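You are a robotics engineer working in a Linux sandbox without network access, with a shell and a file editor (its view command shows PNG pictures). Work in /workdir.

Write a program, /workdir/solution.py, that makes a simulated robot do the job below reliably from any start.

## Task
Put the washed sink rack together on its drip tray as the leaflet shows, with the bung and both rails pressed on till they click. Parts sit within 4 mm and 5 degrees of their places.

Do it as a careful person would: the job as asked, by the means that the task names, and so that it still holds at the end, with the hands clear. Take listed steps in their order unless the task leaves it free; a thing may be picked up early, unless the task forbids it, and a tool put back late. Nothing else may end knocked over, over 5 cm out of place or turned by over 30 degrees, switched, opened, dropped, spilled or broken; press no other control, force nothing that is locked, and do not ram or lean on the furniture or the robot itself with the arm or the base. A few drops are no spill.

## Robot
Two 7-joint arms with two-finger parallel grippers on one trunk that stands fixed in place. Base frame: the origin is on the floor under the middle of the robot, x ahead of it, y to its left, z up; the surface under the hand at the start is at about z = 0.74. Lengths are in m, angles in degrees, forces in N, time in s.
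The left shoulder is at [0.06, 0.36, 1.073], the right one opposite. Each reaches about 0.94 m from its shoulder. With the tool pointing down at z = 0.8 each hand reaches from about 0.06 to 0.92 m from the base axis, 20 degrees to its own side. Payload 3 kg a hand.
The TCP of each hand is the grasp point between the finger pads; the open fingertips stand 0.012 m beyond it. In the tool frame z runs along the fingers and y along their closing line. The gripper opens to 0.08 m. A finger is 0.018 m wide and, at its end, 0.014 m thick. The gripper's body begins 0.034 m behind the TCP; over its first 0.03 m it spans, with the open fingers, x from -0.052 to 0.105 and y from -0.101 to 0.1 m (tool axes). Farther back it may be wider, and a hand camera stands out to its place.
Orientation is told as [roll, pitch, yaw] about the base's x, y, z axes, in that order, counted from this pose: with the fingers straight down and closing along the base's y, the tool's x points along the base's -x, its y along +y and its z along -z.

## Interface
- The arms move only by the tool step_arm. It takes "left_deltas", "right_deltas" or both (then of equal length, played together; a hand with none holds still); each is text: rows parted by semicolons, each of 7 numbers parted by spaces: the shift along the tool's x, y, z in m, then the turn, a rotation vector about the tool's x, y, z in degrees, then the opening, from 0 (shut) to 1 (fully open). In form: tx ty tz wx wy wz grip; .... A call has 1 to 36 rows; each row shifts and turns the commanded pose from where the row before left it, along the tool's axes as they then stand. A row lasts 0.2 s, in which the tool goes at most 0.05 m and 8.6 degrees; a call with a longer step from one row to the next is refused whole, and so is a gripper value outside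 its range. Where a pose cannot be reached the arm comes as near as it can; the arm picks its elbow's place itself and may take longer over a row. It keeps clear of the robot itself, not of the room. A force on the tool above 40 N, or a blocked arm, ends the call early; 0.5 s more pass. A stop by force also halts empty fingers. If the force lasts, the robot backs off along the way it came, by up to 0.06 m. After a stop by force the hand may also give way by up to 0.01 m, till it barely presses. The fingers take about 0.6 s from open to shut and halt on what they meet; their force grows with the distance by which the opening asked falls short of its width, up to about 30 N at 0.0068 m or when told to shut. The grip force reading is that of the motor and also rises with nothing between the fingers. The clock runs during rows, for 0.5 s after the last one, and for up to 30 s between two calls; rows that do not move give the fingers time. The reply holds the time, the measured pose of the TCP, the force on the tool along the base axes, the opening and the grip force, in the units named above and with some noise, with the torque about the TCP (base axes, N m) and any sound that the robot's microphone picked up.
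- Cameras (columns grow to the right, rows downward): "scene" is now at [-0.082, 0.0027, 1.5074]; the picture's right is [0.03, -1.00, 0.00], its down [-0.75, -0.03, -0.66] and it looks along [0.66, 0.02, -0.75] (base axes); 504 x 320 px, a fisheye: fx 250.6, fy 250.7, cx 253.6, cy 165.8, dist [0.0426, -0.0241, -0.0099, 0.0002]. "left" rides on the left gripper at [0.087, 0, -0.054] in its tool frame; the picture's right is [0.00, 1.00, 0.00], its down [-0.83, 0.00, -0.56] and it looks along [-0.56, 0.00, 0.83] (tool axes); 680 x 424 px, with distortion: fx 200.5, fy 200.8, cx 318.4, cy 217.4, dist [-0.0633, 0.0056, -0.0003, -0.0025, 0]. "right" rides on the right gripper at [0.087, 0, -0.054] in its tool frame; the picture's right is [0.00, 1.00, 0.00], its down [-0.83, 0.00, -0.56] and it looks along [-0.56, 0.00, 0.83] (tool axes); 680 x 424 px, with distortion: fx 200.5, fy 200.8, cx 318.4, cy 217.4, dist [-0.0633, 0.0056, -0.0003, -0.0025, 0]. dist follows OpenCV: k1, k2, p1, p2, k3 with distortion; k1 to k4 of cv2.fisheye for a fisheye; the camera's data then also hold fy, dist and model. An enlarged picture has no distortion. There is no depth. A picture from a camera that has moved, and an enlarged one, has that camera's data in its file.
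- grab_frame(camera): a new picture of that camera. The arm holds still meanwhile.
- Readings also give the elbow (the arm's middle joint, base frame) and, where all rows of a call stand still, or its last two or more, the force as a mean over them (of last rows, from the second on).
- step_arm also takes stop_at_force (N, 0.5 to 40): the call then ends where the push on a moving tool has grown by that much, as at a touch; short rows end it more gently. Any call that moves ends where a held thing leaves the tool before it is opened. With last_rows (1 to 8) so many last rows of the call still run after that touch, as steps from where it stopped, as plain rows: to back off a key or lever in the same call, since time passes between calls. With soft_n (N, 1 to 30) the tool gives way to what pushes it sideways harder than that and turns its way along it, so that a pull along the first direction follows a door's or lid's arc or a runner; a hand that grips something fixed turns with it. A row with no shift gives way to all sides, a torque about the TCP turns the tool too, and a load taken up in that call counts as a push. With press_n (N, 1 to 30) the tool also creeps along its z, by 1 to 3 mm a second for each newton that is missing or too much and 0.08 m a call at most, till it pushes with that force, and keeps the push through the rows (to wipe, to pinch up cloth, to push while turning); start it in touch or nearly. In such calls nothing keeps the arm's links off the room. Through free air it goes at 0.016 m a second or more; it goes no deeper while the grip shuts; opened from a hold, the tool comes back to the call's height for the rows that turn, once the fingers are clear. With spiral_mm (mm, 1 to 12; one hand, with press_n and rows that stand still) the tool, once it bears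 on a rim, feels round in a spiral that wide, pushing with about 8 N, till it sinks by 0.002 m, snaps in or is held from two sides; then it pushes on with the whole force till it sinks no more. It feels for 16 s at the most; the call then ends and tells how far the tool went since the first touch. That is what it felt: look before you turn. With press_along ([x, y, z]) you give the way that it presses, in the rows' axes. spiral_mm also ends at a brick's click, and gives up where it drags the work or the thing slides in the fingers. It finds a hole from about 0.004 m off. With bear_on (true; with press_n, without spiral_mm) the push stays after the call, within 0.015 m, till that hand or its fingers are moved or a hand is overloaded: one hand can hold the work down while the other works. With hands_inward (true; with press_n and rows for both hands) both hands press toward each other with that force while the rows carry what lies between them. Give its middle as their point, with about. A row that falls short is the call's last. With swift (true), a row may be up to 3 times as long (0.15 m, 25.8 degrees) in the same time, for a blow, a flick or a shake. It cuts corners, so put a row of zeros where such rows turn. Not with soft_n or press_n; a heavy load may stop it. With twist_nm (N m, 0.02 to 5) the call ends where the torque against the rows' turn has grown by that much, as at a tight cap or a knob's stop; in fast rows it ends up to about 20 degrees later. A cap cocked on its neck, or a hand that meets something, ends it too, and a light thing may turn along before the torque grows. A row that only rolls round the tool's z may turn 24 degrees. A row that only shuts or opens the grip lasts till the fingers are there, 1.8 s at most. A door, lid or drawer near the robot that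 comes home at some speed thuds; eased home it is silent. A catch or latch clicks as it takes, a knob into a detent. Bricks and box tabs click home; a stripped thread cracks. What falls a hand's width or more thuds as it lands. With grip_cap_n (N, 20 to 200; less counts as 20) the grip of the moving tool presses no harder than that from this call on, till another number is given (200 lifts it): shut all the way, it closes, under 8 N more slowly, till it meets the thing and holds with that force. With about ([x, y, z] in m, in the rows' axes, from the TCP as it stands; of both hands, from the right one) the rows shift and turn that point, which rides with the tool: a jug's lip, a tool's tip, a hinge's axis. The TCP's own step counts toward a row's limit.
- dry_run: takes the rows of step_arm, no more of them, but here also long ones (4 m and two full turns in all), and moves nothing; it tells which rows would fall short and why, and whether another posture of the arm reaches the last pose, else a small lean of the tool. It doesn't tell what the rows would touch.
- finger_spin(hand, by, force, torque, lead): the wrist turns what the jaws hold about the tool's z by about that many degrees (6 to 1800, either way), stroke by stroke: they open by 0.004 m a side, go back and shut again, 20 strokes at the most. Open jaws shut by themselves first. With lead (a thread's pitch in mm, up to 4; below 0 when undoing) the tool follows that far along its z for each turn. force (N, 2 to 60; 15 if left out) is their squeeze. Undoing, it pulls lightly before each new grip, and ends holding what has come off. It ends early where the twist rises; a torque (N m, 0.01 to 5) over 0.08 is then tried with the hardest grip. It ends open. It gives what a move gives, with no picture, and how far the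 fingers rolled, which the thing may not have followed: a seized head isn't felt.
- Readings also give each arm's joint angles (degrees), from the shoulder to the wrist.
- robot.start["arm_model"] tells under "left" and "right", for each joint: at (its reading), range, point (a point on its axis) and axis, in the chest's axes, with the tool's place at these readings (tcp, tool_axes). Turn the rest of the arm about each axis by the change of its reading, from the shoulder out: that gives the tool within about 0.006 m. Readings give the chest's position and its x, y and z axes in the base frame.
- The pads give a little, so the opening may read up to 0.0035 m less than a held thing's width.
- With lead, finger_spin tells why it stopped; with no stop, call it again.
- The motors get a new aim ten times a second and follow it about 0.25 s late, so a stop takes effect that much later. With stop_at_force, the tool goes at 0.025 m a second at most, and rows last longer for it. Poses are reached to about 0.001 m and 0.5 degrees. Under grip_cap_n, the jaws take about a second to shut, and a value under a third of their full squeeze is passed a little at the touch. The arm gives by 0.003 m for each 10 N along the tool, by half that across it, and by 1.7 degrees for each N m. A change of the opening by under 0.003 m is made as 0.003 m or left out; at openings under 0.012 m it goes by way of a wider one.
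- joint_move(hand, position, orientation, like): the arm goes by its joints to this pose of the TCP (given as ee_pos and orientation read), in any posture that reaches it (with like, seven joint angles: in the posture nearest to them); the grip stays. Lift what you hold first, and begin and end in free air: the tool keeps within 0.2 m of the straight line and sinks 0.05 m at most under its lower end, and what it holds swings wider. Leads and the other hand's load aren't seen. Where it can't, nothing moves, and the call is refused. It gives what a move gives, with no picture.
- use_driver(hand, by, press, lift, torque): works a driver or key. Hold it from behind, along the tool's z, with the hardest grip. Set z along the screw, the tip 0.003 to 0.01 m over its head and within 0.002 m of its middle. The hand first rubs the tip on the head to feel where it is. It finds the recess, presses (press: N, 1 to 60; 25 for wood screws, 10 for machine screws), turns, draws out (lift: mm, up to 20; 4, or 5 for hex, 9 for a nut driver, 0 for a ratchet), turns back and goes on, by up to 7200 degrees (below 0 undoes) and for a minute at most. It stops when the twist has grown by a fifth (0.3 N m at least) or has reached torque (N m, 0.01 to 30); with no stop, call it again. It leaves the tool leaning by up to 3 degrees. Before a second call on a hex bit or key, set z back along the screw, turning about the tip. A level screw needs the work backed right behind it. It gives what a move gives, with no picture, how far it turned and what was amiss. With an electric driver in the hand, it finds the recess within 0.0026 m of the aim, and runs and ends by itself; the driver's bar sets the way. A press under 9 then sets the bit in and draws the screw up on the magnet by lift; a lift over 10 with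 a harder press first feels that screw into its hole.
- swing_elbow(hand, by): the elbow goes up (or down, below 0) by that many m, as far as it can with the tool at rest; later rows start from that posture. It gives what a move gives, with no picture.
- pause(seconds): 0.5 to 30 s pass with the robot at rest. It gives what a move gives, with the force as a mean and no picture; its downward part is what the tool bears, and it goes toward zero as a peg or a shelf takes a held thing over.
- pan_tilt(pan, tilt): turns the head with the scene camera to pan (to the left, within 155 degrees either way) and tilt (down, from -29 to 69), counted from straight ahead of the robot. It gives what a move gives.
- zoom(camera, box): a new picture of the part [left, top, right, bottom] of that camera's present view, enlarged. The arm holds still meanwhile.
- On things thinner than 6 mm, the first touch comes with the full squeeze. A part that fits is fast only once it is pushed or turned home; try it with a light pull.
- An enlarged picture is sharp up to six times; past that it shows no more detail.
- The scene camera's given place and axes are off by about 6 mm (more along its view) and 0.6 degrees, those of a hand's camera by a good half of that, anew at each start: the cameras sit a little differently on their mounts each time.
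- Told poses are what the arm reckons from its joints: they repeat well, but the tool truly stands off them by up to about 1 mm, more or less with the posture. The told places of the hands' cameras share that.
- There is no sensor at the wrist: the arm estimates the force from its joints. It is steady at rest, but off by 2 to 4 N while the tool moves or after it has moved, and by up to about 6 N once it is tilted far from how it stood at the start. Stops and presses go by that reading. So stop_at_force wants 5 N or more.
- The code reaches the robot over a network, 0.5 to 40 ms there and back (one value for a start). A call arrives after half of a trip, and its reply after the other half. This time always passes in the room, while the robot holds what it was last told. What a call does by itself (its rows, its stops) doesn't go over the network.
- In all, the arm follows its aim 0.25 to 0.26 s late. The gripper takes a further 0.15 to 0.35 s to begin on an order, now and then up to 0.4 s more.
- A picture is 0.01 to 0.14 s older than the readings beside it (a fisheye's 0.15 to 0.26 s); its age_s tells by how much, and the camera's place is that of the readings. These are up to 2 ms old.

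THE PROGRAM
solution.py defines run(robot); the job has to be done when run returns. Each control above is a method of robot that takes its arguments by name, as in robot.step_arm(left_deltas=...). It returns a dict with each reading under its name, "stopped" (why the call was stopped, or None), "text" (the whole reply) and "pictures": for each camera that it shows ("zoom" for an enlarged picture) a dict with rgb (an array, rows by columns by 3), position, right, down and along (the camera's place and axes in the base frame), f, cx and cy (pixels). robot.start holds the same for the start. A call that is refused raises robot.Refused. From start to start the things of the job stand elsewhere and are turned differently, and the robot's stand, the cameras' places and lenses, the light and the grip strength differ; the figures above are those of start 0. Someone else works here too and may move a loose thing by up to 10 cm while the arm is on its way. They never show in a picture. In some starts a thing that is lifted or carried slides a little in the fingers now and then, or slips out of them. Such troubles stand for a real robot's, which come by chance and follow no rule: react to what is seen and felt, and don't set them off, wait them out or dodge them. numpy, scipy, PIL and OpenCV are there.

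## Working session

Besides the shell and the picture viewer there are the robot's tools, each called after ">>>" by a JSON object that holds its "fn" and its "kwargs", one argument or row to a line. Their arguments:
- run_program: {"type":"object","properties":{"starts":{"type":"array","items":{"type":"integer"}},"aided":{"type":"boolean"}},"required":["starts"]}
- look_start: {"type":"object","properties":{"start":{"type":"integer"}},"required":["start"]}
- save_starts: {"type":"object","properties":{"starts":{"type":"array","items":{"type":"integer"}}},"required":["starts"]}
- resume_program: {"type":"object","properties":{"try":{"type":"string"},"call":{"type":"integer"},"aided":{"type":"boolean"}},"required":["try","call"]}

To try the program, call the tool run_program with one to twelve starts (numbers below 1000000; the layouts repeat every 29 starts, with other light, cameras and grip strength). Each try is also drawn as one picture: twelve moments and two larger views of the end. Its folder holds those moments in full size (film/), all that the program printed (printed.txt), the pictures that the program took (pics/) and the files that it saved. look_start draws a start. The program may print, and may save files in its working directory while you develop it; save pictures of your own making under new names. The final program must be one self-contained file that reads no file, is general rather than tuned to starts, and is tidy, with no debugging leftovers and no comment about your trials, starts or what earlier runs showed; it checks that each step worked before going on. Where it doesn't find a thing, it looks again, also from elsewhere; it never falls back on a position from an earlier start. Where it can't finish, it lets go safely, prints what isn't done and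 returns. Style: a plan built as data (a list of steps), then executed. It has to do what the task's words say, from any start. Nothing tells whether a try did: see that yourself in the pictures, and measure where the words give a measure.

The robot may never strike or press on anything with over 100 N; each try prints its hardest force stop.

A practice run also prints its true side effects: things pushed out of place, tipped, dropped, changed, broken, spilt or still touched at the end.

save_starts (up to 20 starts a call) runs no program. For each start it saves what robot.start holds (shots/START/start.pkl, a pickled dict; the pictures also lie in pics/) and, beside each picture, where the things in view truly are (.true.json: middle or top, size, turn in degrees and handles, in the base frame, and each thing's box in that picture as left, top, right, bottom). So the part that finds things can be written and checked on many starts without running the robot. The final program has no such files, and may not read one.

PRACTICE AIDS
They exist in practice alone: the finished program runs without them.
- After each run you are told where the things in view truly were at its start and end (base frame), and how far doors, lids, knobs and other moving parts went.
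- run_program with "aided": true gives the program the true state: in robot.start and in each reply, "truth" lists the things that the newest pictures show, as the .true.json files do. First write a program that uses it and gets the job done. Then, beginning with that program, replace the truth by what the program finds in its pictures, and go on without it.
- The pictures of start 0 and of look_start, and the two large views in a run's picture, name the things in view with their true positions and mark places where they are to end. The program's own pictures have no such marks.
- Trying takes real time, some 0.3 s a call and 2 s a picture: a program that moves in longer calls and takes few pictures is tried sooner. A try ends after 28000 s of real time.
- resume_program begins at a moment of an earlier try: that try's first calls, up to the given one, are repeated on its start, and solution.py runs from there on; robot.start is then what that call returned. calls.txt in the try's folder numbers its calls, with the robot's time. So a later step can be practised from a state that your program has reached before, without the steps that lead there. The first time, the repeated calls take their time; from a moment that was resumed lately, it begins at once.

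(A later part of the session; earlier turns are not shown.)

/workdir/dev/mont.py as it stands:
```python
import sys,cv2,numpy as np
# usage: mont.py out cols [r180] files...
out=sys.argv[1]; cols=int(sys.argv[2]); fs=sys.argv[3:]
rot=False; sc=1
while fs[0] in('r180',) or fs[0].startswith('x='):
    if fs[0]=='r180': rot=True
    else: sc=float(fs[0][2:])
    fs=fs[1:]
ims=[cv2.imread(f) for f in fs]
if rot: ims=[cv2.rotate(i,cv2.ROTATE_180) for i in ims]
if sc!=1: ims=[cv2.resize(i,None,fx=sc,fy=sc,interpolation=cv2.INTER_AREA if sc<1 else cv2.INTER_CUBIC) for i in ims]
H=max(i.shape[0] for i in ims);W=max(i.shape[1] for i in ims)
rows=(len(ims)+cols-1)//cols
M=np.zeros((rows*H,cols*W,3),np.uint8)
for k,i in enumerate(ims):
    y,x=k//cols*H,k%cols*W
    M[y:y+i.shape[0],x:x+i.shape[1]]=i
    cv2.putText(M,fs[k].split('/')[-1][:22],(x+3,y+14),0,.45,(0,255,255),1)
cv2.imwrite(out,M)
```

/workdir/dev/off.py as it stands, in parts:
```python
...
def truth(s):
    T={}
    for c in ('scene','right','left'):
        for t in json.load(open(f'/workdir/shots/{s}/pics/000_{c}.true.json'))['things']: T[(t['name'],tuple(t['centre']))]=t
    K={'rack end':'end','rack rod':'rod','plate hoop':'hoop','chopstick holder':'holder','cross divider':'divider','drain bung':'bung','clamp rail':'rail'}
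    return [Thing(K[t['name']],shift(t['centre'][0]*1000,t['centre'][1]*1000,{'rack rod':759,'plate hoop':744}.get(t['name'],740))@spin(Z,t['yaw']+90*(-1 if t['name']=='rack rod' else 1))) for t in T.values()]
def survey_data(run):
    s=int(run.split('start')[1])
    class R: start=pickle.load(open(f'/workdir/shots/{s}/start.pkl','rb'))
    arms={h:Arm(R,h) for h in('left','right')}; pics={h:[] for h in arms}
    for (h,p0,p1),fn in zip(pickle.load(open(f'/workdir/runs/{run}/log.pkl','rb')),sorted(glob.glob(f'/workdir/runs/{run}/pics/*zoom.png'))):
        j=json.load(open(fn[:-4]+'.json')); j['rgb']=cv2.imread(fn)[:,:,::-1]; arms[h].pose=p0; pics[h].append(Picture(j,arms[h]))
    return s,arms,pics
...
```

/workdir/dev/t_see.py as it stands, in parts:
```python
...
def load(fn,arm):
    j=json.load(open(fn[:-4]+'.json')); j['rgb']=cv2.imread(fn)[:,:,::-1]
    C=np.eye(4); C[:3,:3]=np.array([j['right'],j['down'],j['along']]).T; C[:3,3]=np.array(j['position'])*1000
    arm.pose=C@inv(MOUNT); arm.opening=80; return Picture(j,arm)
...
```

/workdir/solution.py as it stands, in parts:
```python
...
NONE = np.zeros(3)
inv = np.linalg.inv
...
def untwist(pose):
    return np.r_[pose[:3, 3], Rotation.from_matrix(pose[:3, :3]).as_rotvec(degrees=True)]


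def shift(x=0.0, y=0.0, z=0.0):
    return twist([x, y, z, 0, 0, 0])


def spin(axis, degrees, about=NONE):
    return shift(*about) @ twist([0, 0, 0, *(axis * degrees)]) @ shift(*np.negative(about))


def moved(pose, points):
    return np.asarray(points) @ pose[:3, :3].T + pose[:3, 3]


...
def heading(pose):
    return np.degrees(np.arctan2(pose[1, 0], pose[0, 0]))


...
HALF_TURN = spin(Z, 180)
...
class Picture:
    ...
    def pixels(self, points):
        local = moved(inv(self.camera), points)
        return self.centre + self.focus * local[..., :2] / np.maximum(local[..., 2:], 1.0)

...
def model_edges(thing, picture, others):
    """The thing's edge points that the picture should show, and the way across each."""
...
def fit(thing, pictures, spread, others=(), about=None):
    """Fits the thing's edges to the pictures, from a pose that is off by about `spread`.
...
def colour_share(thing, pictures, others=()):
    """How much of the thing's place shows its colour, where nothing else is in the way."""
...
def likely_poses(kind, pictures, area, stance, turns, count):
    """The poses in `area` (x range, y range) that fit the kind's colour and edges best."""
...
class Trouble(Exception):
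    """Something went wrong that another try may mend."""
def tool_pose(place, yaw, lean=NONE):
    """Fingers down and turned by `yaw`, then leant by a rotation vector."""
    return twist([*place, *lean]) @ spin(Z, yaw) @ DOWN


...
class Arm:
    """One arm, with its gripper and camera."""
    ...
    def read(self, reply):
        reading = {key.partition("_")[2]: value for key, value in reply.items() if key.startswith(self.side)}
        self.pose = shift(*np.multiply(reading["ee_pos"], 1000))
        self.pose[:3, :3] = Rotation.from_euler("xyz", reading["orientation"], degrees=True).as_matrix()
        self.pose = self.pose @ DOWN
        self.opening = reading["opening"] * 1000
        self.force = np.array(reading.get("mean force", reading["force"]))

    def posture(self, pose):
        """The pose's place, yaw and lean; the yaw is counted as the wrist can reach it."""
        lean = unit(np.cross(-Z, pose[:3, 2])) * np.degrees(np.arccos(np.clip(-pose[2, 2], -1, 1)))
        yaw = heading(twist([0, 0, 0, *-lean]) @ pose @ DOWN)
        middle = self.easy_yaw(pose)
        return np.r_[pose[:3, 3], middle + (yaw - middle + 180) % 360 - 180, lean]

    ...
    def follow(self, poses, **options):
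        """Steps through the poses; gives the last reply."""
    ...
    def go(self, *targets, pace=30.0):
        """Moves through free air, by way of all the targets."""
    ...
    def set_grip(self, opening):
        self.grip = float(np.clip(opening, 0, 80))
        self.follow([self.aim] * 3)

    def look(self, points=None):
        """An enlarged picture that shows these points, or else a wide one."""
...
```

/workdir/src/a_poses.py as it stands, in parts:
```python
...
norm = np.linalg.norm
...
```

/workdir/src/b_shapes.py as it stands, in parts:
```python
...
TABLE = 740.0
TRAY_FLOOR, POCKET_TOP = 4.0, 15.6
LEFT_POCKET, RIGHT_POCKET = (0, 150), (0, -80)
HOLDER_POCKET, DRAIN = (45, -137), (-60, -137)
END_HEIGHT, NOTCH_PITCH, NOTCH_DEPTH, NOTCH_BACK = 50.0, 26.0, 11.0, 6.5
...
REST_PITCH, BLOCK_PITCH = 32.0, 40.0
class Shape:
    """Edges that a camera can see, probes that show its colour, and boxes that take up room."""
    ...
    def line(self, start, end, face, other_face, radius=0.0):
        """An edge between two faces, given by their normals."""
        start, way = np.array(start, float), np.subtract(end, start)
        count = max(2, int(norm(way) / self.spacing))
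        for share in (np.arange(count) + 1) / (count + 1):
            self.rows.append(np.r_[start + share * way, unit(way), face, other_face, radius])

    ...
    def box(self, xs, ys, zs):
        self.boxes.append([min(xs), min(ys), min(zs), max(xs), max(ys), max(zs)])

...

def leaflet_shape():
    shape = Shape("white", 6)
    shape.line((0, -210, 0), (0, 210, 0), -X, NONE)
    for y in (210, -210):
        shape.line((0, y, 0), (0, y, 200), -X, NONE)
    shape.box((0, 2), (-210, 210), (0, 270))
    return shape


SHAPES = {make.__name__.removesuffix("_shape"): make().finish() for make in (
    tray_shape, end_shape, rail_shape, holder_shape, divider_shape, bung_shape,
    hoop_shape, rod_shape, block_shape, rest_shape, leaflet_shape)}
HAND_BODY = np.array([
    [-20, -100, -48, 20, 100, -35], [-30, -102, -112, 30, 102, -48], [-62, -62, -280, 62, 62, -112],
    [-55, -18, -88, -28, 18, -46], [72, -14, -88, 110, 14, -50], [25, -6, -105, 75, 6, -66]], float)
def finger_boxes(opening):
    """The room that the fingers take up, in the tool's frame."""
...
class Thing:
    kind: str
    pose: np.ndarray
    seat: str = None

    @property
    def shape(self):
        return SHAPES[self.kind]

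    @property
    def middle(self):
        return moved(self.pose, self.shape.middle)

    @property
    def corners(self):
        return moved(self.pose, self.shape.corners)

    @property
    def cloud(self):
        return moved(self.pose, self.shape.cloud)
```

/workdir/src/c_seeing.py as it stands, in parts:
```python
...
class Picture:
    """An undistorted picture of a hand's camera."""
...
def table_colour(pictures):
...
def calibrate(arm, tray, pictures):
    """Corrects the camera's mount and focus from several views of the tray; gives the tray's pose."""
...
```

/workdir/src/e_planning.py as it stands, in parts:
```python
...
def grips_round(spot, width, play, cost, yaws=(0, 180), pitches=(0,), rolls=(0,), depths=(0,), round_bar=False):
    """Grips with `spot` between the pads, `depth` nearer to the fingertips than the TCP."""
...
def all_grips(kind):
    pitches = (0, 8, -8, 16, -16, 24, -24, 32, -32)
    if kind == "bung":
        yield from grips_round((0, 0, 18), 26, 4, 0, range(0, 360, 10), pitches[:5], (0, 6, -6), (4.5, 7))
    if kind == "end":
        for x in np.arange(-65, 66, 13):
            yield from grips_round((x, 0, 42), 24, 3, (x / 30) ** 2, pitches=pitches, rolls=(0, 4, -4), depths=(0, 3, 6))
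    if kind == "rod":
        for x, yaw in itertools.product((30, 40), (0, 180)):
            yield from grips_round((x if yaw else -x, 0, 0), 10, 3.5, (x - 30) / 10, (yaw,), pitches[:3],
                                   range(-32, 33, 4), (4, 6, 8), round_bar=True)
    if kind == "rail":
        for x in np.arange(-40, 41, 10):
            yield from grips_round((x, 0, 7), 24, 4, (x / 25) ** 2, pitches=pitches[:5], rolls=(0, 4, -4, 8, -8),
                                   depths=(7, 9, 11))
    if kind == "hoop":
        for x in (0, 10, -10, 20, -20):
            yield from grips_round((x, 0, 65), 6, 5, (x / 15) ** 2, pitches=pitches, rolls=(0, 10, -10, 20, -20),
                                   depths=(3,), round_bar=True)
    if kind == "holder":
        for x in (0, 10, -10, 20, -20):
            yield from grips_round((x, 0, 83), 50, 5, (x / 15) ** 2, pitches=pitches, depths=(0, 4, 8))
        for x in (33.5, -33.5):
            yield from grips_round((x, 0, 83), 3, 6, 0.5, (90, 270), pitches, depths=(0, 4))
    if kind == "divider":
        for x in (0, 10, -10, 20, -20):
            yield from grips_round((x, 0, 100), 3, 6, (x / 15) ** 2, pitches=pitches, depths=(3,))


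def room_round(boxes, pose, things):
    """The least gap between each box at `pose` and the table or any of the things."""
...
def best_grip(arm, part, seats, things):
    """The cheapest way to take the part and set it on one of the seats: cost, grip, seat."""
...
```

View /tmp/m.png

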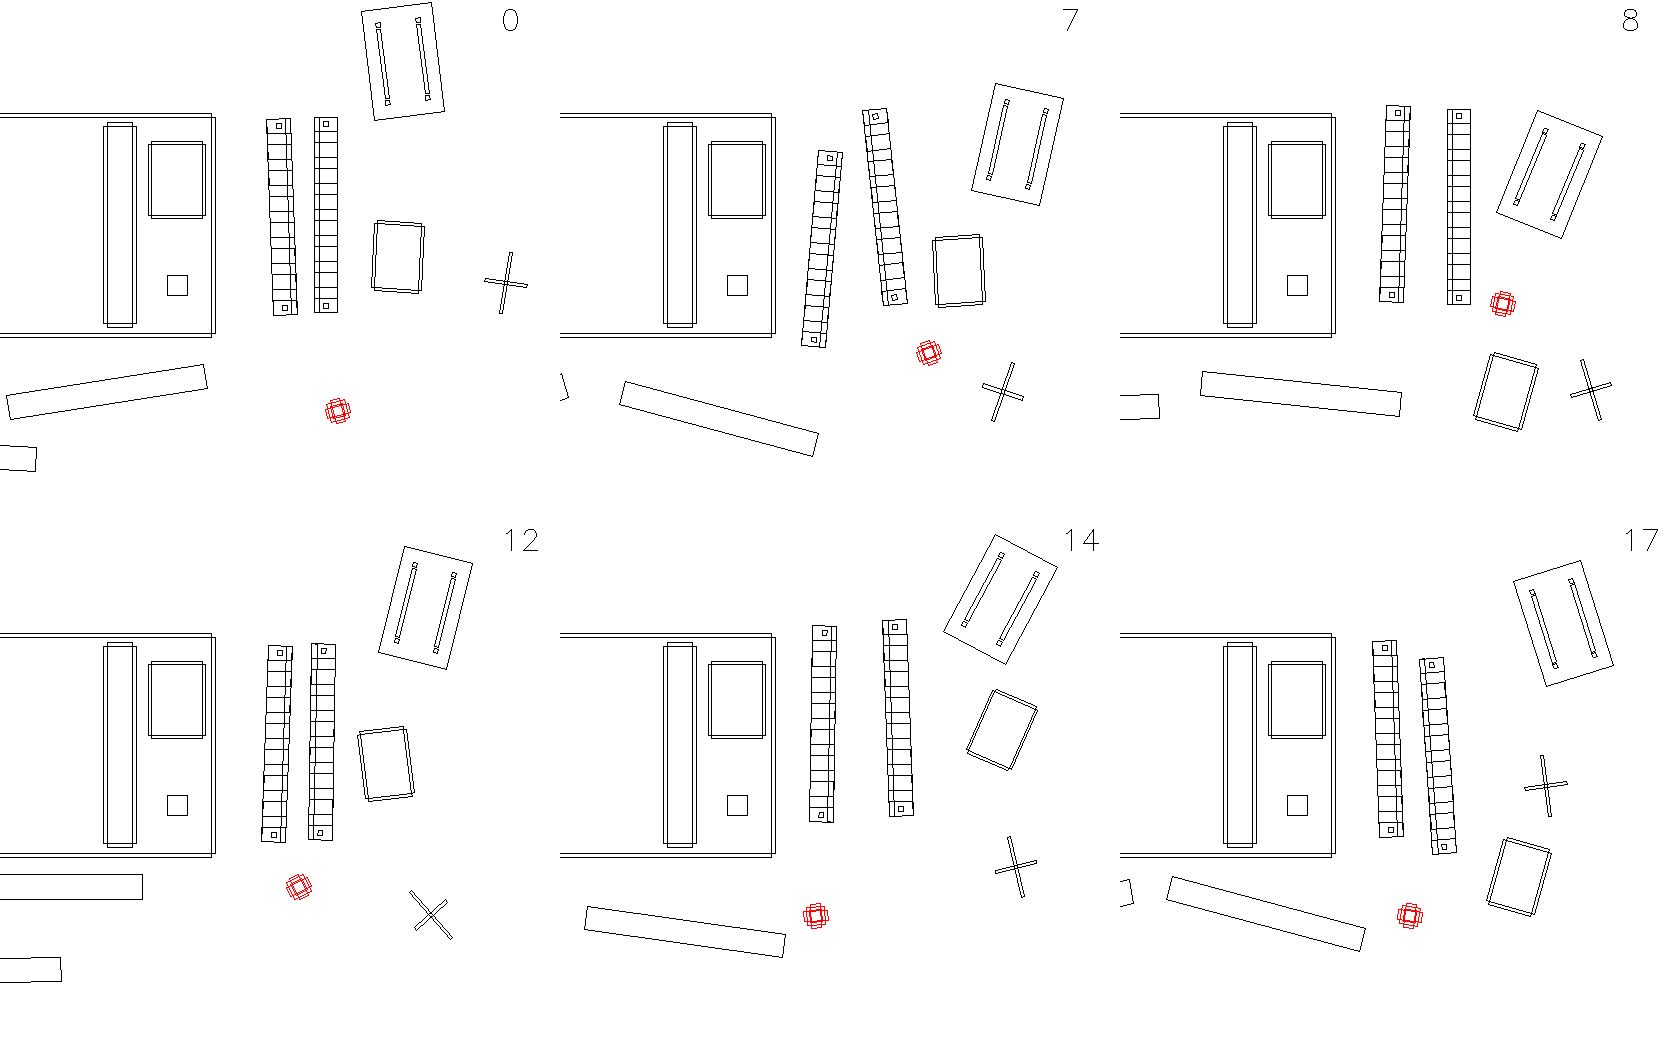

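```bash
cd /workdir; python3 - <<'E'
p='src/b_shapes.py'; s=open(p).read()
a=s.index('def leaflet_shape'); b=s.index('SHAPES = {')
s=s[:a]+'''def leaflet_shape():
    """It leans back against a wedge."""
    shape = Shape("white", 6)
    shape.line((0, -210, 0), (0, 210, 0), -X, NONE)
    for y in (210, -210):
        shape.line((0, y, 0), (0, y, 200), -X, NONE)
    shape.box((0, 2), (-210, 210), (0, 290))
    return shape


'''+s[b:]
s=s.replace('''    """It leans back against a wedge."""\n''','')
s=s.replace('''    seat: str = None
''','')
open(p,'w').write(s)
p='src/e_planning.py'; s=open(p).read()
s=s.replace('''        for x in np.arange(-40, 41, 10):
            yield from grips_round((x, 0, 7), 24, 4, (x / 25) ** 2, pitches=pitches[:5], rolls=(0, 4, -4, 8, -8),
                                   depths=(7, 9, 11))''','''        for x, play in itertools.product(np.arange(-40, 41, 10), (4, 2.5)):
            yield from grips_round((x, 0, 7), 24, play, (x / 25) ** 2 + 4 - play, pitches=pitches[:5],
                                   rolls=(0, 4, -4, 8, -8), depths=(7, 9, 11))''')
open(p,'w').write(s)
E
cat > src/f_scene.py <<'E'

# ---------------------------------------------------------------------------- scene

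WORKTOP = ((490, 990), (-560, 720))
LEAFLET_LEAN = spin(Y, 25)
FLAT, FREE = np.array([1, 1, 0, 0, 0, 1]), np.array([1, 1, 1, 0.3, 0.3, 0.3])

# Target, distance, yaw and lean of each arm's first looks.
SURVEY = {
    "right": [((730, 70, TABLE), 290, 25, 10), ((760, 20, TABLE), 270, 85, 12), ((760, -290, TABLE), 300, 75, 0),
              ((740, -240, TABLE), 330, 0, 0), ((760, -220, TABLE), 300, -60, 0), ((700, 50, TABLE), 300, -35, 6)],
    "left": [((760, 130, TABLE), 290, -25, 8), ((700, 140, TABLE), 300, 45, 6), ((760, 450, TABLE), 330, 0, 0),
             ((770, 230, TABLE), 280, -85, 5)]}

# The turns about the vertical at which to look for each kind.
TURNS = {"tray": range(0, 360, 3), "leaflet": range(-32, 33, 4), "holder": range(0, 180, 8), "end": range(0, 360, 4),
         "divider": range(0, 180, 8), "rail": range(0, 180, 4), "bung": [0], "block": range(0, 180, 6),
         "rest": range(0, 180, 3)}


def upright_at(pose):
    return shift(*pose[:3, 3]) @ spin(Z, heading(pose))


def search(kind, pictures, known, area=WORKTOP, stance=shift(z=TABLE), spread=3 * FLAT):
    """A thing of this kind that is not yet known, or None."""
    ruled_out = list(known)
    for _ in range(4):
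        offers = []
        for pose in likely_poses(kind, pictures, area, stance, TURNS[kind], 4, ruled_out):
            found = fit(Thing(kind, pose), pictures, spread, known, upright_at(pose))
            thing = Thing(kind, found.pose)
            offers.append((found.support + colour_share(thing, pictures, known) / 2, found, thing))
        if not offers:
            return None
        score, found, thing = max(offers, key=lambda offer: offer[0])
        note("search", kind, thing.pose[:3, 3], round(heading(thing.pose)), round(score, 2), round(found.support, 2), found.count)
        if found.support > 0.38 and score > 0.75 and found.count > 60:
            return thing
        ruled_out.append(thing)
    return None
E
cat > src/g_job.py <<'E'

# ------------------------------------------------------------------------------ job

@dataclass
class Step:
    """Put a part of this kind at `place` on the thing named `base`; it goes in by `depth`."""
    name: str
    kind: str
    base: str
    place: np.ndarray
    depth: float
    clicks: bool = False


PLAN = [
    Step("bung", "bung", "tray", shift(*DRAIN, POCKET_TOP - 8.7), 8.7, clicks=True),
    Step("right end", "end", "tray", shift(*RIGHT_POCKET, TRAY_FLOOR), 11.6),
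    Step("left end", "end", "tray", shift(*LEFT_POCKET, TRAY_FLOOR) @ HALF_TURN, 11.6),
    *[Step(f"rod {i + 1}", "rod", "left end", shift((i - 3) * NOTCH_PITCH, 115, 44) @ spin(Z, 90), 11)
      for i in range(7)],
    Step("left rail", "rail", "left end", shift(z=END_HEIGHT), 10, clicks=True),
    Step("right rail", "rail", "right end", shift(z=END_HEIGHT), 10, clicks=True),
    Step("left hoop", "hoop", "left rail", shift(z=4), 10),
    Step("right hoop", "hoop", "right rail", shift(z=4), 10),
    Step("holder", "holder", "tray", shift(*HOLDER_POCKET, TRAY_FLOOR), 11.6),
    Step("divider", "divider", "holder", shift(z=3), 87),
]

# The turns of a part that leave it looking the same.
ALIKE = {"bung": [spin(Z, turn) for turn in range(0, 360, 10)], "end": [np.eye(4)],
         "rod": [spin(Z, turn) @ spin(X, roll) for turn in (0, 180) for roll in range(-72, 73, 8)],
         **dict.fromkeys(("rail", "hoop", "holder", "divider"), [np.eye(4), HALF_TURN])}


class Job:
    def __init__(self, robot):
        self.robot = robot
        self.arms = {side: Arm(robot, side) for side in ("right", "left")}
        self.things, self.named = [], {}
        self.held = None
        self.active = None

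    # ---- moving about

    def park(self, arm):
        self.travel(arm, tool_pose((480, 470 * arm.sign, 1020), 0))

    def use(self, arm):
        """Gets the other arm out of the way."""
        if self.active is not arm:
            self.park(self.arms["left" if arm.side == "right" else "right"])
            self.active = arm

    def travel(self, arm, target):
        """Up, across and down, no higher than needed."""
        others = [thing for thing in self.things if not self.held or thing is not self.held[0]]

        def clear(tool):
            room = room_round(np.r_[HAND_BODY, finger_boxes(arm.grip)], tool, others).min()
            if self.held:
                room = min(room, room_round(self.held[0].shape.boxes, tool @ self.held[1], others).min())
            return room > 9

        for rise in range(0, 250, 12):
            top = max(arm.aim[2, 3], target[2, 3]) + rise
            start, end = (shift(z=top - pose[2, 3]) @ pose for pose in (arm.aim, target))
            if all(clear(tool) for tool in [start, *arm.line(start, end, 14)]):
                break
        arm.go(start, end, target, pace=25 if self.held else 40)

    # ---- finding things

    def survey(self):
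        pictures = {}
        for side, arm in self.arms.items():
            self.use(arm)
            pictures[side] = []
            for view in SURVEY[side]:
                arm.go(arm.view(*view), pace=45)
                pictures[side].append(arm.look())
            arm.table_colour = table_colour(pictures[side])
            tray = search("tray", pictures[side][:1], [], spread=np.array([4, 4, 3, 0.4, 0.4, 2]))
            tray.pose = shift(z=TABLE - tray.pose[2, 3]) @ upright_at(tray.pose)
            for _ in range(2):
                tray.pose = calibrate(arm, tray, pictures[side])
            note("calibrated", side, tray.pose[:3, 3], heading(tray.pose), untwist(inv(arm.told_mount) @ arm.mount), arm.zoom)
        self.things, self.named = [tray], {"tray": tray}
        both = pictures["right"] + pictures["left"]
        self.things.append(search("leaflet", pictures["right"][:3] + pictures["left"][::3], self.things, ((880, 1150), (-300, 500)),
                                  shift(z=TABLE) @ LEAFLET_LEAN, np.array([4, 6, 0, 0, 2, 2])))
        for kind in ("holder", "end", "end", "divider", "bung", "block", "rail", "rail", "rest"):
            thing = search(kind, both if kind == "rail" else pictures["left" if kind == "rest" else "right"], self.things)
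            self.things.append(thing)
            if kind == "block":
                self.things += [Thing("hoop", thing.pose @ shift(0, way * BLOCK_PITCH / 2, 4)) for way in (1, -1)]
            if kind == "rest":
                self.things += [Thing("rod", thing.pose @ shift(i * REST_PITCH, 0, 19) @ spin(Z, 90)) for i in range(-3, 4)]

    def loose(self, kind):
        return [thing for thing in self.things if thing.kind == kind and thing not in self.named.values()]

    # ---- taking and setting down

    def choose(self, parts, seats, arms):
        offers = [(*best_grip(arm, part, seats, self.things), arm, part) for part in parts for arm in arms]
        return min(offers, key=lambda offer: offer[0])

    def take(self, arm, part, grip):
        self.use(arm)
        arm.grip = grip.width + 2 * grip.play + 20
        self.travel(arm, shift(z=50) @ part.pose @ grip.coming)
        picture = arm.look(part.corners)
        found = fit(part, [picture], np.array([2, 2, 0.7, 0, 0, 2]), self.things, upright_at(part.pose))
        note("before take", part.kind, untwist(inv(part.pose) @ found.pose), round(found.support, 2), found.count)
        part.pose = shift(z=part.pose[2, 3] - found.pose[2, 3]) @ found.pose
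        show(picture, self.things)
        arm.grip = grip.width + 2 * grip.play
        target = part.pose @ grip.coming
        arm.go(target @ shift(z=-25))
        reply = arm.follow(arm.line(arm.aim, target, 5), stop_at_force=12)
        if reply["stopped"]:
            raise Trouble("the hand met something")
        arm.set_grip(0)
        note("gripped", arm.opening, untwist(inv(target) @ arm.pose), arm.force)
        hold = inv(arm.pose) @ part.pose @ grip.coming @ inv(grip.holding)
        hold[1, 3] = inv(grip.holding)[1, 3]
        self.held = part, hold
        arm.go(shift(z=20) @ arm.aim, pace=6)

    def let_go(self, arm, grip):
        part, hold = self.held
        part.pose, self.held = arm.pose @ hold, None
        arm.set_grip(grip.width + 4)
        arm.go(arm.aim @ shift(z=-25), pace=8)

    def set_down(self, arm, grip, seat):
        part, hold = self.held
        self.travel(arm, shift(z=15) @ seat @ inv(hold))
        arm.follow(arm.line(arm.aim, shift(z=-1.5) @ seat @ inv(hold), 2), stop_at_force=6)
        self.let_go(arm, grip)

    def fetch(self, step):
        seats = [self.named[step.base].pose @ step.place @ turn for turn in ALIKE[step.kind]]
        parts = self.loose(step.kind)
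        if step.kind == "rod":
            parts = [min(parts, key=lambda rod: rod.middle[0])]
        cost, grip, seat, arm, part = self.choose(parts, seats, self.arms.values())
        if cost == np.inf:
            if step.kind == "hoop":
                stages = [self.named["right rail"].pose @ step.place @ turn for turn in ALIKE["hoop"]]
            else:
                stages = [self.named["tray"].pose @ shift(0, y, TRAY_FLOOR) @ spin(Z, turn) for y in (-35, -20) for turn in (0, 180)]
            cost, grip, seat, arm, part = self.choose(parts, stages, [self.arms["right"]])
            self.take(arm, part, grip)
            if step.kind == "hoop":
                self.insert(arm, grip, seat, PLAN[-3])
            else:
                self.set_down(arm, grip, seat)
            cost, grip, seat, arm, part = self.choose([part], seats, self.arms.values())
        note(step.name, arm.side, round(cost, 1), grip.coming[:3, 3], arm.posture(part.pose @ grip.coming)[3:], arm.posture(seat @ grip.holding)[3:])
        self.take(arm, part, grip)
        return arm, grip, seat

    def insert(self, arm, grip, seat, step):
        part, hold = self.held
        base = self.named[step.base]
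        place = inv(base.pose) @ seat
        aside = {"end": 30, "rail": 30, "hoop": 12}.get(step.kind, 0) * arm.sign * -1
        self.travel(arm, shift(0, aside, step.depth + 12) @ seat @ inv(hold))
        part.pose = arm.pose @ hold
        picture = arm.look(np.r_[part.corners, moved(seat, part.shape.corners)])
        found = fit(part, [picture], np.array([2, 0.4, 2, 0.4, 2, 0.4]), self.things, picture.tool)
        note("in hand", untwist(inv(picture.tool) @ found.pose @ inv(part.pose) @ picture.tool), round(found.support, 2), found.count)
        part.pose = found.pose
        hold = inv(picture.tool) @ part.pose
        self.held = part, hold
        found = fit(base, [picture], np.array([1, 1, 0.7, 0.1, 0.1, 0.4]), self.things)
        note("base", untwist(inv(base.pose) @ found.pose), round(found.support, 2), found.count)
        base.pose = found.pose
        show(picture, self.things)
        seat = base.pose @ place
        target = seat @ inv(hold)
        arm.go(shift(z=step.depth + 12) @ target, shift(z=step.depth + 2.5) @ target, pace=8)
        note("above", untwist(inv(seat) @ arm.pose @ hold), arm.force)
        reply = arm.follow(arm.line(arm.aim, shift(z=-2) @ target, 1.5 if step.depth < 20 else 3), stop_at_force=8)
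        note("down", untwist(inv(seat) @ arm.pose @ hold), arm.force, reply["text"][:200] if reply["stopped"] else None)
        if step.clicks:
            reply = arm.follow([shift(z=-0.5 * i) @ arm.aim for i in range(1, 25)], stop_at_force=25)
            note("pressed", untwist(inv(seat) @ arm.pose @ hold), arm.force, reply["text"])
        self.let_go(arm, grip)
        picture = arm.look(part.corners)
        found = fit(part, [picture], np.array([1, 1, 2, 1, 1, 1]), self.things)
        note("after", untwist(inv(seat) @ found.pose), round(found.support, 2), found.count)
        part.pose = seat
        show(picture, self.things)
        return part

    def do(self, step):
        arm, grip, seat = self.fetch(step)
        self.named[step.name] = self.insert(arm, grip, seat, step)


def run(robot):
    job = Job(robot)
    job.survey()
    for step in PLAN:
        job.do(step)
E
cat > dev/hooks.py <<'E'


# ======================= development hooks =======================
import pickle, base64, time, zlib
np.set_printoptions(precision=1, suppress=True, linewidth=200)
_calls = [0]; _shown = [0]
def note(*a):
    print(_calls[0], *[round(float(x), 3) if isinstance(x, (float, np.floating)) else x for x in a], flush=True)
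def show(pic, things, tag=''):
    im = np.clip(pic.rgb, 0, 255).astype(np.uint8)[:, :, ::-1].copy()
    for t in things:
        P, _, _ = model_edges(t, pic, things)
        for u, v in pic.pixels(P): cv2.circle(im, (int(u * 8), int(v * 8)), 5, (0, 255, 0), -1, cv2.LINE_AA, 3)
    cv2.imwrite('o_%03d%s.jpg' % (_calls[0], tag), cv2.rotate(im, cv2.ROTATE_180))
    a = pic.arm
    pickle.dump(dict(tool=pic.tool, mount=a.mount, zoom=a.zoom, table=a.table_colour, side=a.side, hand=pic.hand, things=[(t.kind, t.pose) for t in things]), open('p_%03d%s.pkl' % (_calls[0], tag), 'wb'))
class _Spy:
    def __init__(s, r): s._r = r; s.start = r.start; s.Refused = r.Refused
    def __getattr__(s, n):
        f = getattr(s._r, n)
        def g(**k):
            _calls[0] += 1
            r = f(**k)
            with open('replies.txt', 'a') as o: o.write('%d %s %s\n   %s\n' % (_calls[0], n, {a: (b if len(str(b)) < 60 else '%d rows' % len(str(b).split(';'))) for a, b in k.items()}, r['text'].replace('\n', ' ')))
            return r
        return g
def _dump(job, i):
    st = dict(i=i, calls=_calls[0], things=[(t.kind, t.pose) for t in job.things], named={n: job.things.index(t) for n, t in job.named.items()},
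              active=job.active and job.active.side, arms={s: {k: v for k, v in vars(a).items() if k not in ('robot', 'lens')} for s, a in job.arms.items()},
              lens={s: {k: v for k, v in a.lens.items() if k != 'rgb'} for s, a in job.arms.items()},
              extra={k: v for k, v in vars(job).items() if k not in ('robot', 'arms', 'things', 'named', 'active', 'held')})
    pickle.dump(st, open('state_%02d_call%d.pkl' % (i, _calls[0]), 'wb'))
def _load(robot, st):
    job = Job.__new__(Job); job.robot = robot; job.arms = {}; job.held = None
    for s, d in st['arms'].items():
        a = Arm.__new__(Arm); vars(a).update(d); a.robot = robot; a.lens = st['lens'][s]; job.arms[s] = a
    job.things = [Thing(k, p) for k, p in st['things']]; job.named = {n: job.things[i] for n, i in st['named'].items()}
    job.active = job.arms.get(st['active']); vars(job).update(st['extra']); _calls[0] = st['calls']
    return job
def run(robot):
    robot = _Spy(robot); t0 = time.time()
    if STATE:
        st = pickle.loads(zlib.decompress(base64.b64decode(STATE))); job = _load(robot, st); first = st['i']
    else:
        job = Job(robot); job.survey(); first = 0
    for i in range(first, LAST):
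        _dump(job, i); job.do(PLAN[i])
    _dump(job, LAST); note('real', round(time.time() - t0))
E
cat > dev/build.py <<'E'
import sys,glob,base64,zlib
# usage: build.py final | build.py LAST [state.pkl] [extra.py]
parts=[open(f).read() for f in sorted(glob.glob('/workdir/src/*.py'))]
a=sys.argv[1:]
if a[0]!='final':
    st=[x for x in a if x.endswith('.pkl')]
    parts+=[open('/workdir/dev/hooks.py').read(),'LAST = %d\nSTATE = %r\n'%(int(a[0]),base64.b64encode(zlib.compress(open(st[0],'rb').read())).decode() if st else '')]
    parts+=[open(x).read() for x in a if x.endswith('.py')]
open('/workdir/solution.py','w').write(''.join(parts))
E
python3 dev/build.py 3; python3 -c "import solution"
```

```text
(no output)
```

>>> {"fn": "run_program", "kwargs": {
  "starts": [10]
}}

```text
start 10: the program crashed; ended at 45 s after 22 calls; force stops 0; side effects: none; picture: runs/013_start10/film.png
truly, at the start (base frame, m): rack end middle [0.823, -0.115, 0.77], turned -83.0 degrees; rack end middle [0.796, -0.186, 0.77], turned 96.0 degrees; rack rod middle [0.646, 0.486, 0.759], turned 162.0 degrees; rack rod middle [0.676, 0.477, 0.759], turned 162.0 degrees; rack rod middle [0.707, 0.467, 0.759], turned 162.0 degrees; rack rod middle [0.737, 0.457, 0.759], turned 162.0 degrees; rack rod middle [0.768, 0.448, 0.759], turned 162.0 degrees; rack rod middle [0.798, 0.438, 0.759], turned 162.0 degrees; rack rod middle [0.829, 0.428, 0.759], turned 162.0 degrees; plate hoop middle [0.919, -0.274, 0.778], turned -80.0 degrees; plate hoop middle [0.926, -0.313, 0.778], turned -80.0 degrees; chopstick holder middle [0.622, -0.239, 0.785], turned -73.0 degrees; cross divider middle [0.731, -0.344, 0.792], turned -111.0 degrees; drain bung middle [0.603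, -0.152, 0.752], turned -111.0 degrees; clamp rail middle [0.563, 0.145, 0.747], turned -2.0 degrees; clamp rail middle [0.615, -0.016, 0.747], turned 5.0 degrees
truly, at the end (base frame, m): rack end middle [0.823, -0.115, 0.77], turned -83.0 degrees; rack end middle [0.796, -0.186, 0.77], turned 96.0 degrees; rack rod middle [0.646, 0.486, 0.759], turned 162.0 degrees; rack rod middle [0.676, 0.477, 0.759], turned 162.0 degrees; rack rod middle [0.707, 0.467, 0.759], turned 162.0 degrees; rack rod middle [0.737, 0.457, 0.759], turned 162.0 degrees; rack rod middle [0.768, 0.448, 0.759], turned 162.0 degrees; rack rod middle [0.798, 0.438, 0.759], turned 162.0 degrees; rack rod middle [0.829, 0.428, 0.759], turned 162.0 degrees; plate hoop middle [0.919, -0.274, 0.778], turned -80.0 degrees; plate hoop middle [0.926, -0.313, 0.778], turned -80.0 degrees; chopstick holder middle [0.622, -0.239, 0.785], turned -73.0 degrees; cross divider middle [0.731, -0.344, 0.792], turned -111.0 degrees; drain bung middle [0.603, -0.152, 0.752], turned -111.0 degrees; clamp rail middle [0.563, 0.145, 0.747], turned -2.0 degrees; clamp rail middle [0.615, -0.016, 0.747], turned 5.0 degrees
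13 search tray [775.8  96.4 746.4] 0 1.34 0.86 1012
13 calibrated right [775.2  99.3 740. ] -0.066 [ 1.4 -3.5  4.3  0.1  0.3 -0.3] 1.004
22 search tray [778.8 103.7 738.8] 0 1.22 0.76 1012
22 calibrated left [776.2 100.1 740. ] 0.038 [-3.9 -1.2 -1.6 -0.2 -0.1  0. ] 0.999
22 search leaflet [890.1 205.8 740. ] -3 0.47 0.27 167
22 search leaflet [ 929.8 -199.8  740. ] -26 0.54 0.29 238
Traceback (most recent call last):
  File "solution.py", line 1155, in run
    job = Job(robot); job.survey(); first = 0
                      ~~~~~~~~~~^^
  File "solution.py", line 995, in survey
    thing = search(kind, both if kind == "rail" else pictures["left" if kind == "rest" else "right"], self.things)
  File "solution.py", line 892, in search
    for pose in likely_poses(kind, pictures, area, stance, TURNS[kind], 4, ruled_out):
                ~~~~~~~~~~~~^^^^^^^^^^^^^^^^^^^^^^^^^^^^^^^^^^^^^^^^^^^^^^^^^^^^^^^^^
  File "solution.py", line 562, in likely_poses
    views = [(picture, picture.unexplained(shape.colour, known)) for picture in pictures]
                       ~~~~~~~~~~~~~~~~~~~^^^^^^^^^^^^^^^^^^^^^
  File "solution.py", line 407, in unexplained
    covered = self.mask(thing.shape.boxes, thing.pose)
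                        ^^^^^^^^^^^
AttributeError: 'NoneType' object has no attribute 'shape'
```

```bash
cd /workdir; python3 - <<'E'
p='src/b_shapes.py'; s=open(p).read()
s=s.replace('''    shape.box((0, 2), (-210, 210), (0, 290))
''','''    shape.box((0, 2), (-210, 210), (0, 290))
    shape.probes = [(0, y, z) for y in range(-200, 201, 25) for z in (5, 30)]
''')
open(p,'w').write(s)
p='dev/hooks.py'; s=open(p).read()
a=s.index("    a = pic.arm\n"); b=s.index('class _Spy')
s=s[:a]+'''    pickle.dump([(t.kind, t.pose) for t in things], open('t_%03d%s.pkl' % (_calls[0], tag), 'wb'))
_look = Arm.look
def _spy_look(a, *x, **k):
    pic = _look(a, *x, **k)
    pickle.dump(dict(pose=a.pose, opening=a.opening, mount=a.mount, told_mount=a.told_mount, zoom=a.zoom, table_colour=a.table_colour, side=a.side), open('p_%03d.pkl' % _calls[0], 'wb'))
    return pic
Arm.look = _spy_look
'''+s[b:]
open(p,'w').write(s)
E
cat >> dev/off.py <<'E'
def note(*a): print(*a)
def show(*a): pass
class _A: pass
def load_pic(run,n,arm=None):
    d=pickle.load(open(f'/workdir/runs/{run}/p_{n:03d}.pkl','rb')); fn=f'/workdir/runs/{run}/pics/{n:03d}_zoom'
    if arm is None: arm=_A(); vars(arm).update(d)
    else: arm.pose,arm.opening=d['pose'],d['opening']
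    j=json.load(open(fn+'.json')); j['rgb']=cv2.imread(fn+'.png')[:,:,::-1]; return Picture(j,arm)
def load_things(run,n,tag=''): return [Thing(k,p) for k,p in pickle.load(open(f'/workdir/runs/{run}/t_{n:03d}{tag}.pkl','rb'))]
E
cat > dev/t_det.py <<'E'
exec(open('/workdir/dev/off.py').read())
def note(*a): print('  ',*a[1:]) if VERB else 0
VERB=1
for run in sys.argv[1:]:
    s,arms,pics=survey_data(run); print(run); T=truth(s); t0=time.time()
    for h in('left','right'):
        a=arms[h]; P=pics[h]; a.table_colour=table_colour(P)
        tray=Thing('tray',shift(776,100,TABLE)); tray.pose=calibrate(a,tray,P)
    things=[tray]; R=pics['right']; L=pics['left']
    things.append(search('leaflet',R+L,things,((880,1150),(-300,500)),shift(z=TABLE)@LEAFLET_LEAN,np.array([4,6,0,0,2,2])))
    for kind in ("holder", "end", "end", "divider", "bung", "block", "rail", "rail", "rest"):
        t=search(kind,R+L if kind=='rail' else L if kind=='rest' else R,things); things.append(t)
        m=min(norm(t.pose[:2,3]-o.pose[:2,3]) for o in T)
        if m>2.5 and kind!='block': print('MISS',kind,m)
    print(round(time.time()-t0))
E
(python3 dev/t_det.py 012_start1 012_start2 012_start8 > /tmp/a.txt &  python3 dev/t_det.py 012_start10 012_start13 > /tmp/b.txt; wait); cat /tmp/a.txt /tmp/b.txt | sed 's/ 740\.  *\]/]/' | paste -s -d' ' | sed 's/012_/\n/g; s/  */ /g'
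```

```text
start1 leaflet [992.15 39.68] 3 1.06 0.59 718 holder [ 592.33 -251.4 ] 157 0.97 0.47 857 end [ 818.49 -124.65 ] 7 1.23 0.73 2052 end [ 776.94 -189.19 ] -176 1.28 0.78 1439 divider [ 584.83 -339.67 ] 24 0.86 0.55 680 bung [ 711.09 -242.69 ] 0 1.01 0.52 289 block [ 841.65 -323.4 ] 3 1.06 0.64 530 rail [556.31 19.23] 80 1.16 0.67 1483 rail [613.27 264.65] 90 1.13 0.65 1271 rest [809.84 464.62] 4 1.07 0.61 942 27 
start2 leaflet [961.45 117.62] 0 1.02 0.56 753 holder [ 699.3 -202.29 ] 173 1.05 0.55 874 end [ 777.24 -122.29 ] -8 1.26 0.76 1980 end [ 858.78 -207.97 ] 176 1.21 0.71 1518 divider [ 575.54 -262.54 ] 22 0.96 0.59 732 bung [ 562.97 -188.68 ] 0 1.23 0.73 353 block [ 848.23 -307.47 ] 19 1.07 0.71 520 rail [598.66 -44.99] 104 1.11 0.63 1509 rail [601.04 199.51] 86 1.0 0.51 1464 rest [787.38 457.36] 169 1.1 0.61 926 27 
start8 leaflet [1005.03 4.41 ] -2 1.1 0.64 679 holder [ 608.28 -245.29 ] 164 1.07 0.57 830 end [ 796.4 -134.56 ] -2 1.27 0.77 1949 end [ 793.18 -198.37 ] 180 1.28 0.78 1474 divider [ 610.7 -330.34 ] 16 0.92 0.57 682 bung [ 696.51 -242.86 ] 0 1.04 0.55 339 block [ 826.08 -289.44 ] 158 1.1 0.71 551 rail [607.24 -40.94] 84 1.21 0.72 1573 rail [593.44 201.25] 91 1.17 0.72 1460 rest [830.02 448.75] 2 1.08 0.61 1028 21 
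start10 leaflet [988.88 49.6 ] -7 0.99 0.53 733 holder [ 621.17 -239.74 ] 17 1.08 0.58 855 end [ 822.53 -115.5 ] 7 1.25 0.75 2060 end [ 795.53 -186.33 ] -175 1.25 0.75 1545 divider [ 730.66 -345.01 ] 159 1.07 0.6 759 bung [ 602.82 -152.05 ] 0 1.19 0.69 315 block [ 922.95 -294.59 ] 10 1.11 0.7 625 rail [615.62 -16.62] 95 1.09 0.6 1628 rail [564.05 144.69] 88 0.98 0.5 1461 rest [737.88 458.07] 162 1.0 0.54 904 26 
start13 leaflet [986.65 144.37] -2 1.07 0.61 711 holder [ 716.69 -251.13 ] 173 1.02 0.52 892 end [ 785.81 -179.63 ] -173 1.22 0.72 1535 end [ 739.34 -121.15 ] 3 1.23 0.73 1845 divider [ 595.44 -260.74 ] 12 0.94 0.59 753 bung [ 583.79 -151.2 ] 0 1.13 0.63 395 block [ 835.96 -299.88 ] 20 1.15 0.77 514 rail [567.17 3.24] 100 1.07 0.59 1586 rail [567.67 225.33] 79 0.97 0.51 1285 rest [810.36 443.73] 172 1.09 0.59 1047 27
```

```bash
cd /workdir; sed -i 's/search("leaflet", pictures\["right"\]\[:3\] + pictures\["left"\]\[::3\], /search("leaflet", both, /' src/g_job.py; python3 dev/build.py 3; python3 -c "import solution"
```

```text
(no output)
```

>>> {"fn": "run_program", "kwargs": {
  "starts": [10]
}}

```text
start 10: the program ran to its end; ended at 203 s after 76 calls; force stops 0; side effects: none; picture: runs/014_start10/film.png
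truly, at the start (base frame, m): rack end middle [0.823, -0.115, 0.77], turned -83.0 degrees; rack end middle [0.796, -0.186, 0.77], turned 96.0 degrees; rack rod middle [0.646, 0.486, 0.759], turned 162.0 degrees; rack rod middle [0.676, 0.477, 0.759], turned 162.0 degrees; rack rod middle [0.707, 0.467, 0.759], turned 162.0 degrees; rack rod middle [0.737, 0.457, 0.759], turned 162.0 degrees; rack rod middle [0.768, 0.448, 0.759], turned 162.0 degrees; rack rod middle [0.798, 0.438, 0.759], turned 162.0 degrees; rack rod middle [0.829, 0.428, 0.759], turned 162.0 degrees; plate hoop middle [0.919, -0.274, 0.778], turned -80.0 degrees; plate hoop middle [0.926, -0.313, 0.778], turned -80.0 degrees; chopstick holder middle [0.622, -0.239, 0.785], turned -73.0 degrees; cross divider middle [0.731, -0.344, 0.792], turned -111.0 degrees; drain bung middle [0.603, -0.152, 0.752], turned -111.0 degrees; clamp rail middle [0.563, 0.145, 0.747], turned -2.0 degrees; clamp rail middle [0.615, -0.016, 0.747], turned 5.0 degrees
truly, at the end (base frame, m): rack end middle [0.776, 0.02, 0.774], turned -90.0 degrees; rack end middle [0.775, 0.25, 0.774], turned 91.0 degrees; rack rod middle [0.646, 0.486, 0.759], turned 162.0 degrees; rack rod middle [0.676, 0.477, 0.759], turned 162.0 degrees; rack rod middle [0.707, 0.467, 0.759], turned 162.0 degrees; rack rod middle [0.737, 0.457, 0.759], turned 162.0 degrees; rack rod middle [0.768, 0.448, 0.759], turned 162.0 degrees; rack rod middle [0.798, 0.438, 0.759], turned 162.0 degrees; rack rod middle [0.829, 0.428, 0.759], turned 162.0 degrees; plate hoop middle [0.919, -0.274, 0.778], turned -80.0 degrees; plate hoop middle [0.926, -0.313, 0.778], turned -80.0 degrees; chopstick holder middle [0.622, -0.239, 0.785], turned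 -73.0 degrees; cross divider middle [0.731, -0.344, 0.792], turned -111.0 degrees; drain bung middle [0.715, -0.037, 0.765], turned -131.0 degrees; clamp rail middle [0.563, 0.145, 0.747], turned -2.0 degrees; clamp rail middle [0.615, -0.016, 0.747], turned 5.0 degrees
1.4 -0.5  0.2 -0.   0.  -0. ] 0.87 99
27 gripped 24.9 [ 0.2 -0.9  0.8 -0.2 -0.   0.1] [0.3 0.7 1.3]
30 in hand [-0.4  0.2 -0.  -0.  -0.1 -0. ] 0.74 53
30 base [-0.  -0.7  0.2 -0.  -0.  -0. ] 0.71 67
31 above [-0.7 -0.3 10.7 -0.2  0.1 -0.2] [-0.9 -0.3  0.6]
32 down [-0.1 -0.3  7.4 -0.2  0.  -0.2] [-0.5 -0.3  2.7] t: 87.1
left_ee_pos: [0.7157, -0.0371, 0.7762]
left_orientation: [0.1, 0.0, -90.3]
left_force: [-0.5, -0.3, 2.7]
left_moment: [-0.1, 0.08, 0.05]
left_opening: 0.0249
left_grip_force: 30.7
left_joint a
33 pressed [ 0.8 -0.2  3.6 -0.2 -0.3 -0.2] [-4.4  2.  17. ] t: 92.4
left_ee_pos: [0.7165, -0.0373, 0.7724]
left_orientation: [0.4, -0.1, -90.3]
left_force: [-4.4, 2.0, 17.0]
left_moment: [0.2, -0.09, 0.04]
left_opening: 0.0249
left_grip_force: 31.3
left_joint angles: [23.4, 64.5, 12.5, 62.3, -14.0, 54.2, -53.2]
left_elbow: [0.347, 0.2171, 1.1359]
right_ee_pos: [0.4799, -0.4697, 1.0203]
right_orientation: [0.0, 0.0, -0.2]
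right_force: [-0.8, -0.1, -0.4]
right_moment: [0.16, -0.11, -0.03]
right_opening: 0.08
right_grip_force: 0.0
right_joint angles: [-17.5, -15.8, 2.9, 143.9, 1.0, 51.9, -15.3]
right_elbow: [0.055, -0.3539, 1.4001]
left joints allow a turn about the tool's z of: [170.0, -190.0]
chest position: [-0.0005, 0.0002, 1.073]
chest axes: [[1.0, 0.0, 0.0005], [0.0, 1.0, -0.0001], [-0.0005, 0.0001, 1.0]]
head pan, tilt: [14.6, 60.5]
36 after [-0.6 -0.5  4.7 -0.4 -1.3 -0.2] 0.62 77
36 right end right 1.1 [-13.   0.  42.] [ 7.   1.  -7.9  0. ] [-0. -0. -8.  0.]
40 before take end [-0.4  0.   0.5 -0.  -0.  -0. ] 0.89 254
43 gripped 23.9 [-0.9  0.1 -0.3 -0.2  0.1  0.1] [-0.5 -0.   0.4]
46 in hand [ 0.1 -0.1 -0.6 -0.  -0.2 -0. ] 0.9 178
46 base [-1.2 -0.1  0.3  0.  -0.  -0.2] 0.78 375
47 above [ 0.8 -0.4 14.6 -0.2 -0.1 -0.2] [-0.5  0.7 -1. ]
48 down [ 1.1  0.2  0.4 -0.1 -0.1 -0.1] [-1.4 -1.6  4.7] None
51 after [ 1.3  0.   0.1  0.  -0.1 -0.2] 0.88 232
53 before take end [-0.5  0.1  0.5 -0.  -0.   0. ] 0.87 266
56 gripped 23.9 [ 0.7  0.   0.3 -0.2 -0.   0.1] [-0.2 -0.6  0.8]
61 left end left 0.1 [ 0.  0. 42.] [-0.   0.1 -0.   0. ] [-0.2 -0.  -0.   0. ]
65 before take end [-0.8 -1.4  0.   0.  -0.   0. ] 0.94 253
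68 gripped 23.9 [-1.8  0.3 -0.3  0.4  0.2 -0.4] [-0.5 -0.8  2.2]
71 in hand [-0.2  0.6  0.   0.  -0.3 -0. ] 0.86 160
71 base [ 0.6  1.2  0.4  0.  -0.   0.3] 0.81 200
72 above [-0.8 -0.3 13.4  0.1 -0.2  0.3] [ 1.1 -0.1  1.1]
73 down [-1.4 -0.  -0.6 -0.   0.3  0.1] [-0.1 -0.3  3.3] None
76 after [-1.2 -0.1 -1.   0.   0.3  0.4] 0.94 241
76 real 223
```

```bash
cd /workdir; cat runs/014_start10/printed.txt | grep -E "^[0-9]" | cut -c1-170 | sed -n '14,22p'; grep -A1 -E "^(32|33|34) " runs/014_start10/replies.txt | sed 's/left_joint angles.*head pan, tilt//' | cut -c1-700; python3 dev/mont.py /tmp/m.png 3 x=0.9 runs/014_start10/o_*.jpg
```

```text
22 search rest [737.9 458.  740. ] 162 0.97 0.5 933
22 bung left 0.8 [-0.   0.  22.5] [-70.  -0.  -0.   0.] [-90.  -0.   0.   0.]
24 before take bung [ 1.4 -0.5  0.2 -0.   0.  -0. ] 0.87 99
27 gripped 24.9 [ 0.2 -0.9  0.8 -0.2 -0.   0.1] [0.3 0.7 1.3]
30 in hand [-0.4  0.2 -0.  -0.  -0.1 -0. ] 0.74 53
30 base [-0.  -0.7  0.2 -0.  -0.  -0. ] 0.71 67
31 above [-0.7 -0.3 10.7 -0.2  0.1 -0.2] [-0.9 -0.3  0.6]
32 down [-0.1 -0.3  7.4 -0.2  0.  -0.2] [-0.5 -0.3  2.7] t: 87.1
33 pressed [ 0.8 -0.2  3.6 -0.2 -0.3 -0.2] [-4.4  2.  17. ] t: 92.4
32 step_arm {'left_deltas': '11 rows', 'stop_at_force': 8}
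   t: 87.1 left_ee_pos: [0.7157, -0.0371, 0.7762] left_orientation: [0.1, 0.0, -90.3] left_force: [-0.5, -0.3, 2.7] left_moment: [-0.1, 0.08, 0.05] left_opening: 0.0249 left_grip_force: 30.7 : [14.6, 60.5] stopped in row 7 (left hand): the force on the tool changed by as much as was asked; the commanded pose now lies on the row's line, as far along as the tool got
33 step_arm {'left_deltas': '24 rows', 'stop_at_force': 25}
   t: 92.4 left_ee_pos: [0.7165, -0.0373, 0.7724] left_orientation: [0.4, -0.1, -90.3] left_force: [-4.4, 2.0, 17.0] left_moment: [0.2, -0.09, 0.04] left_opening: 0.0249 left_grip_force: 31.3 : [14.6, 60.5]
34 step_arm {'left_deltas': '3 rows'}
   t: 94.8 left_ee_pos: [0.7163, -0.0377, 0.7732] left_orientation: [0.4, -0.2, -90.3] left_force: [-0.7, -1.0, 1.3] left_mean force: [-0.6, -1.04, 1.48] left_moment: [0.23, -0.18, 0.02] left_opening: 0.0298 left_grip_force: 0.1 : [14.6, 60.5]
```

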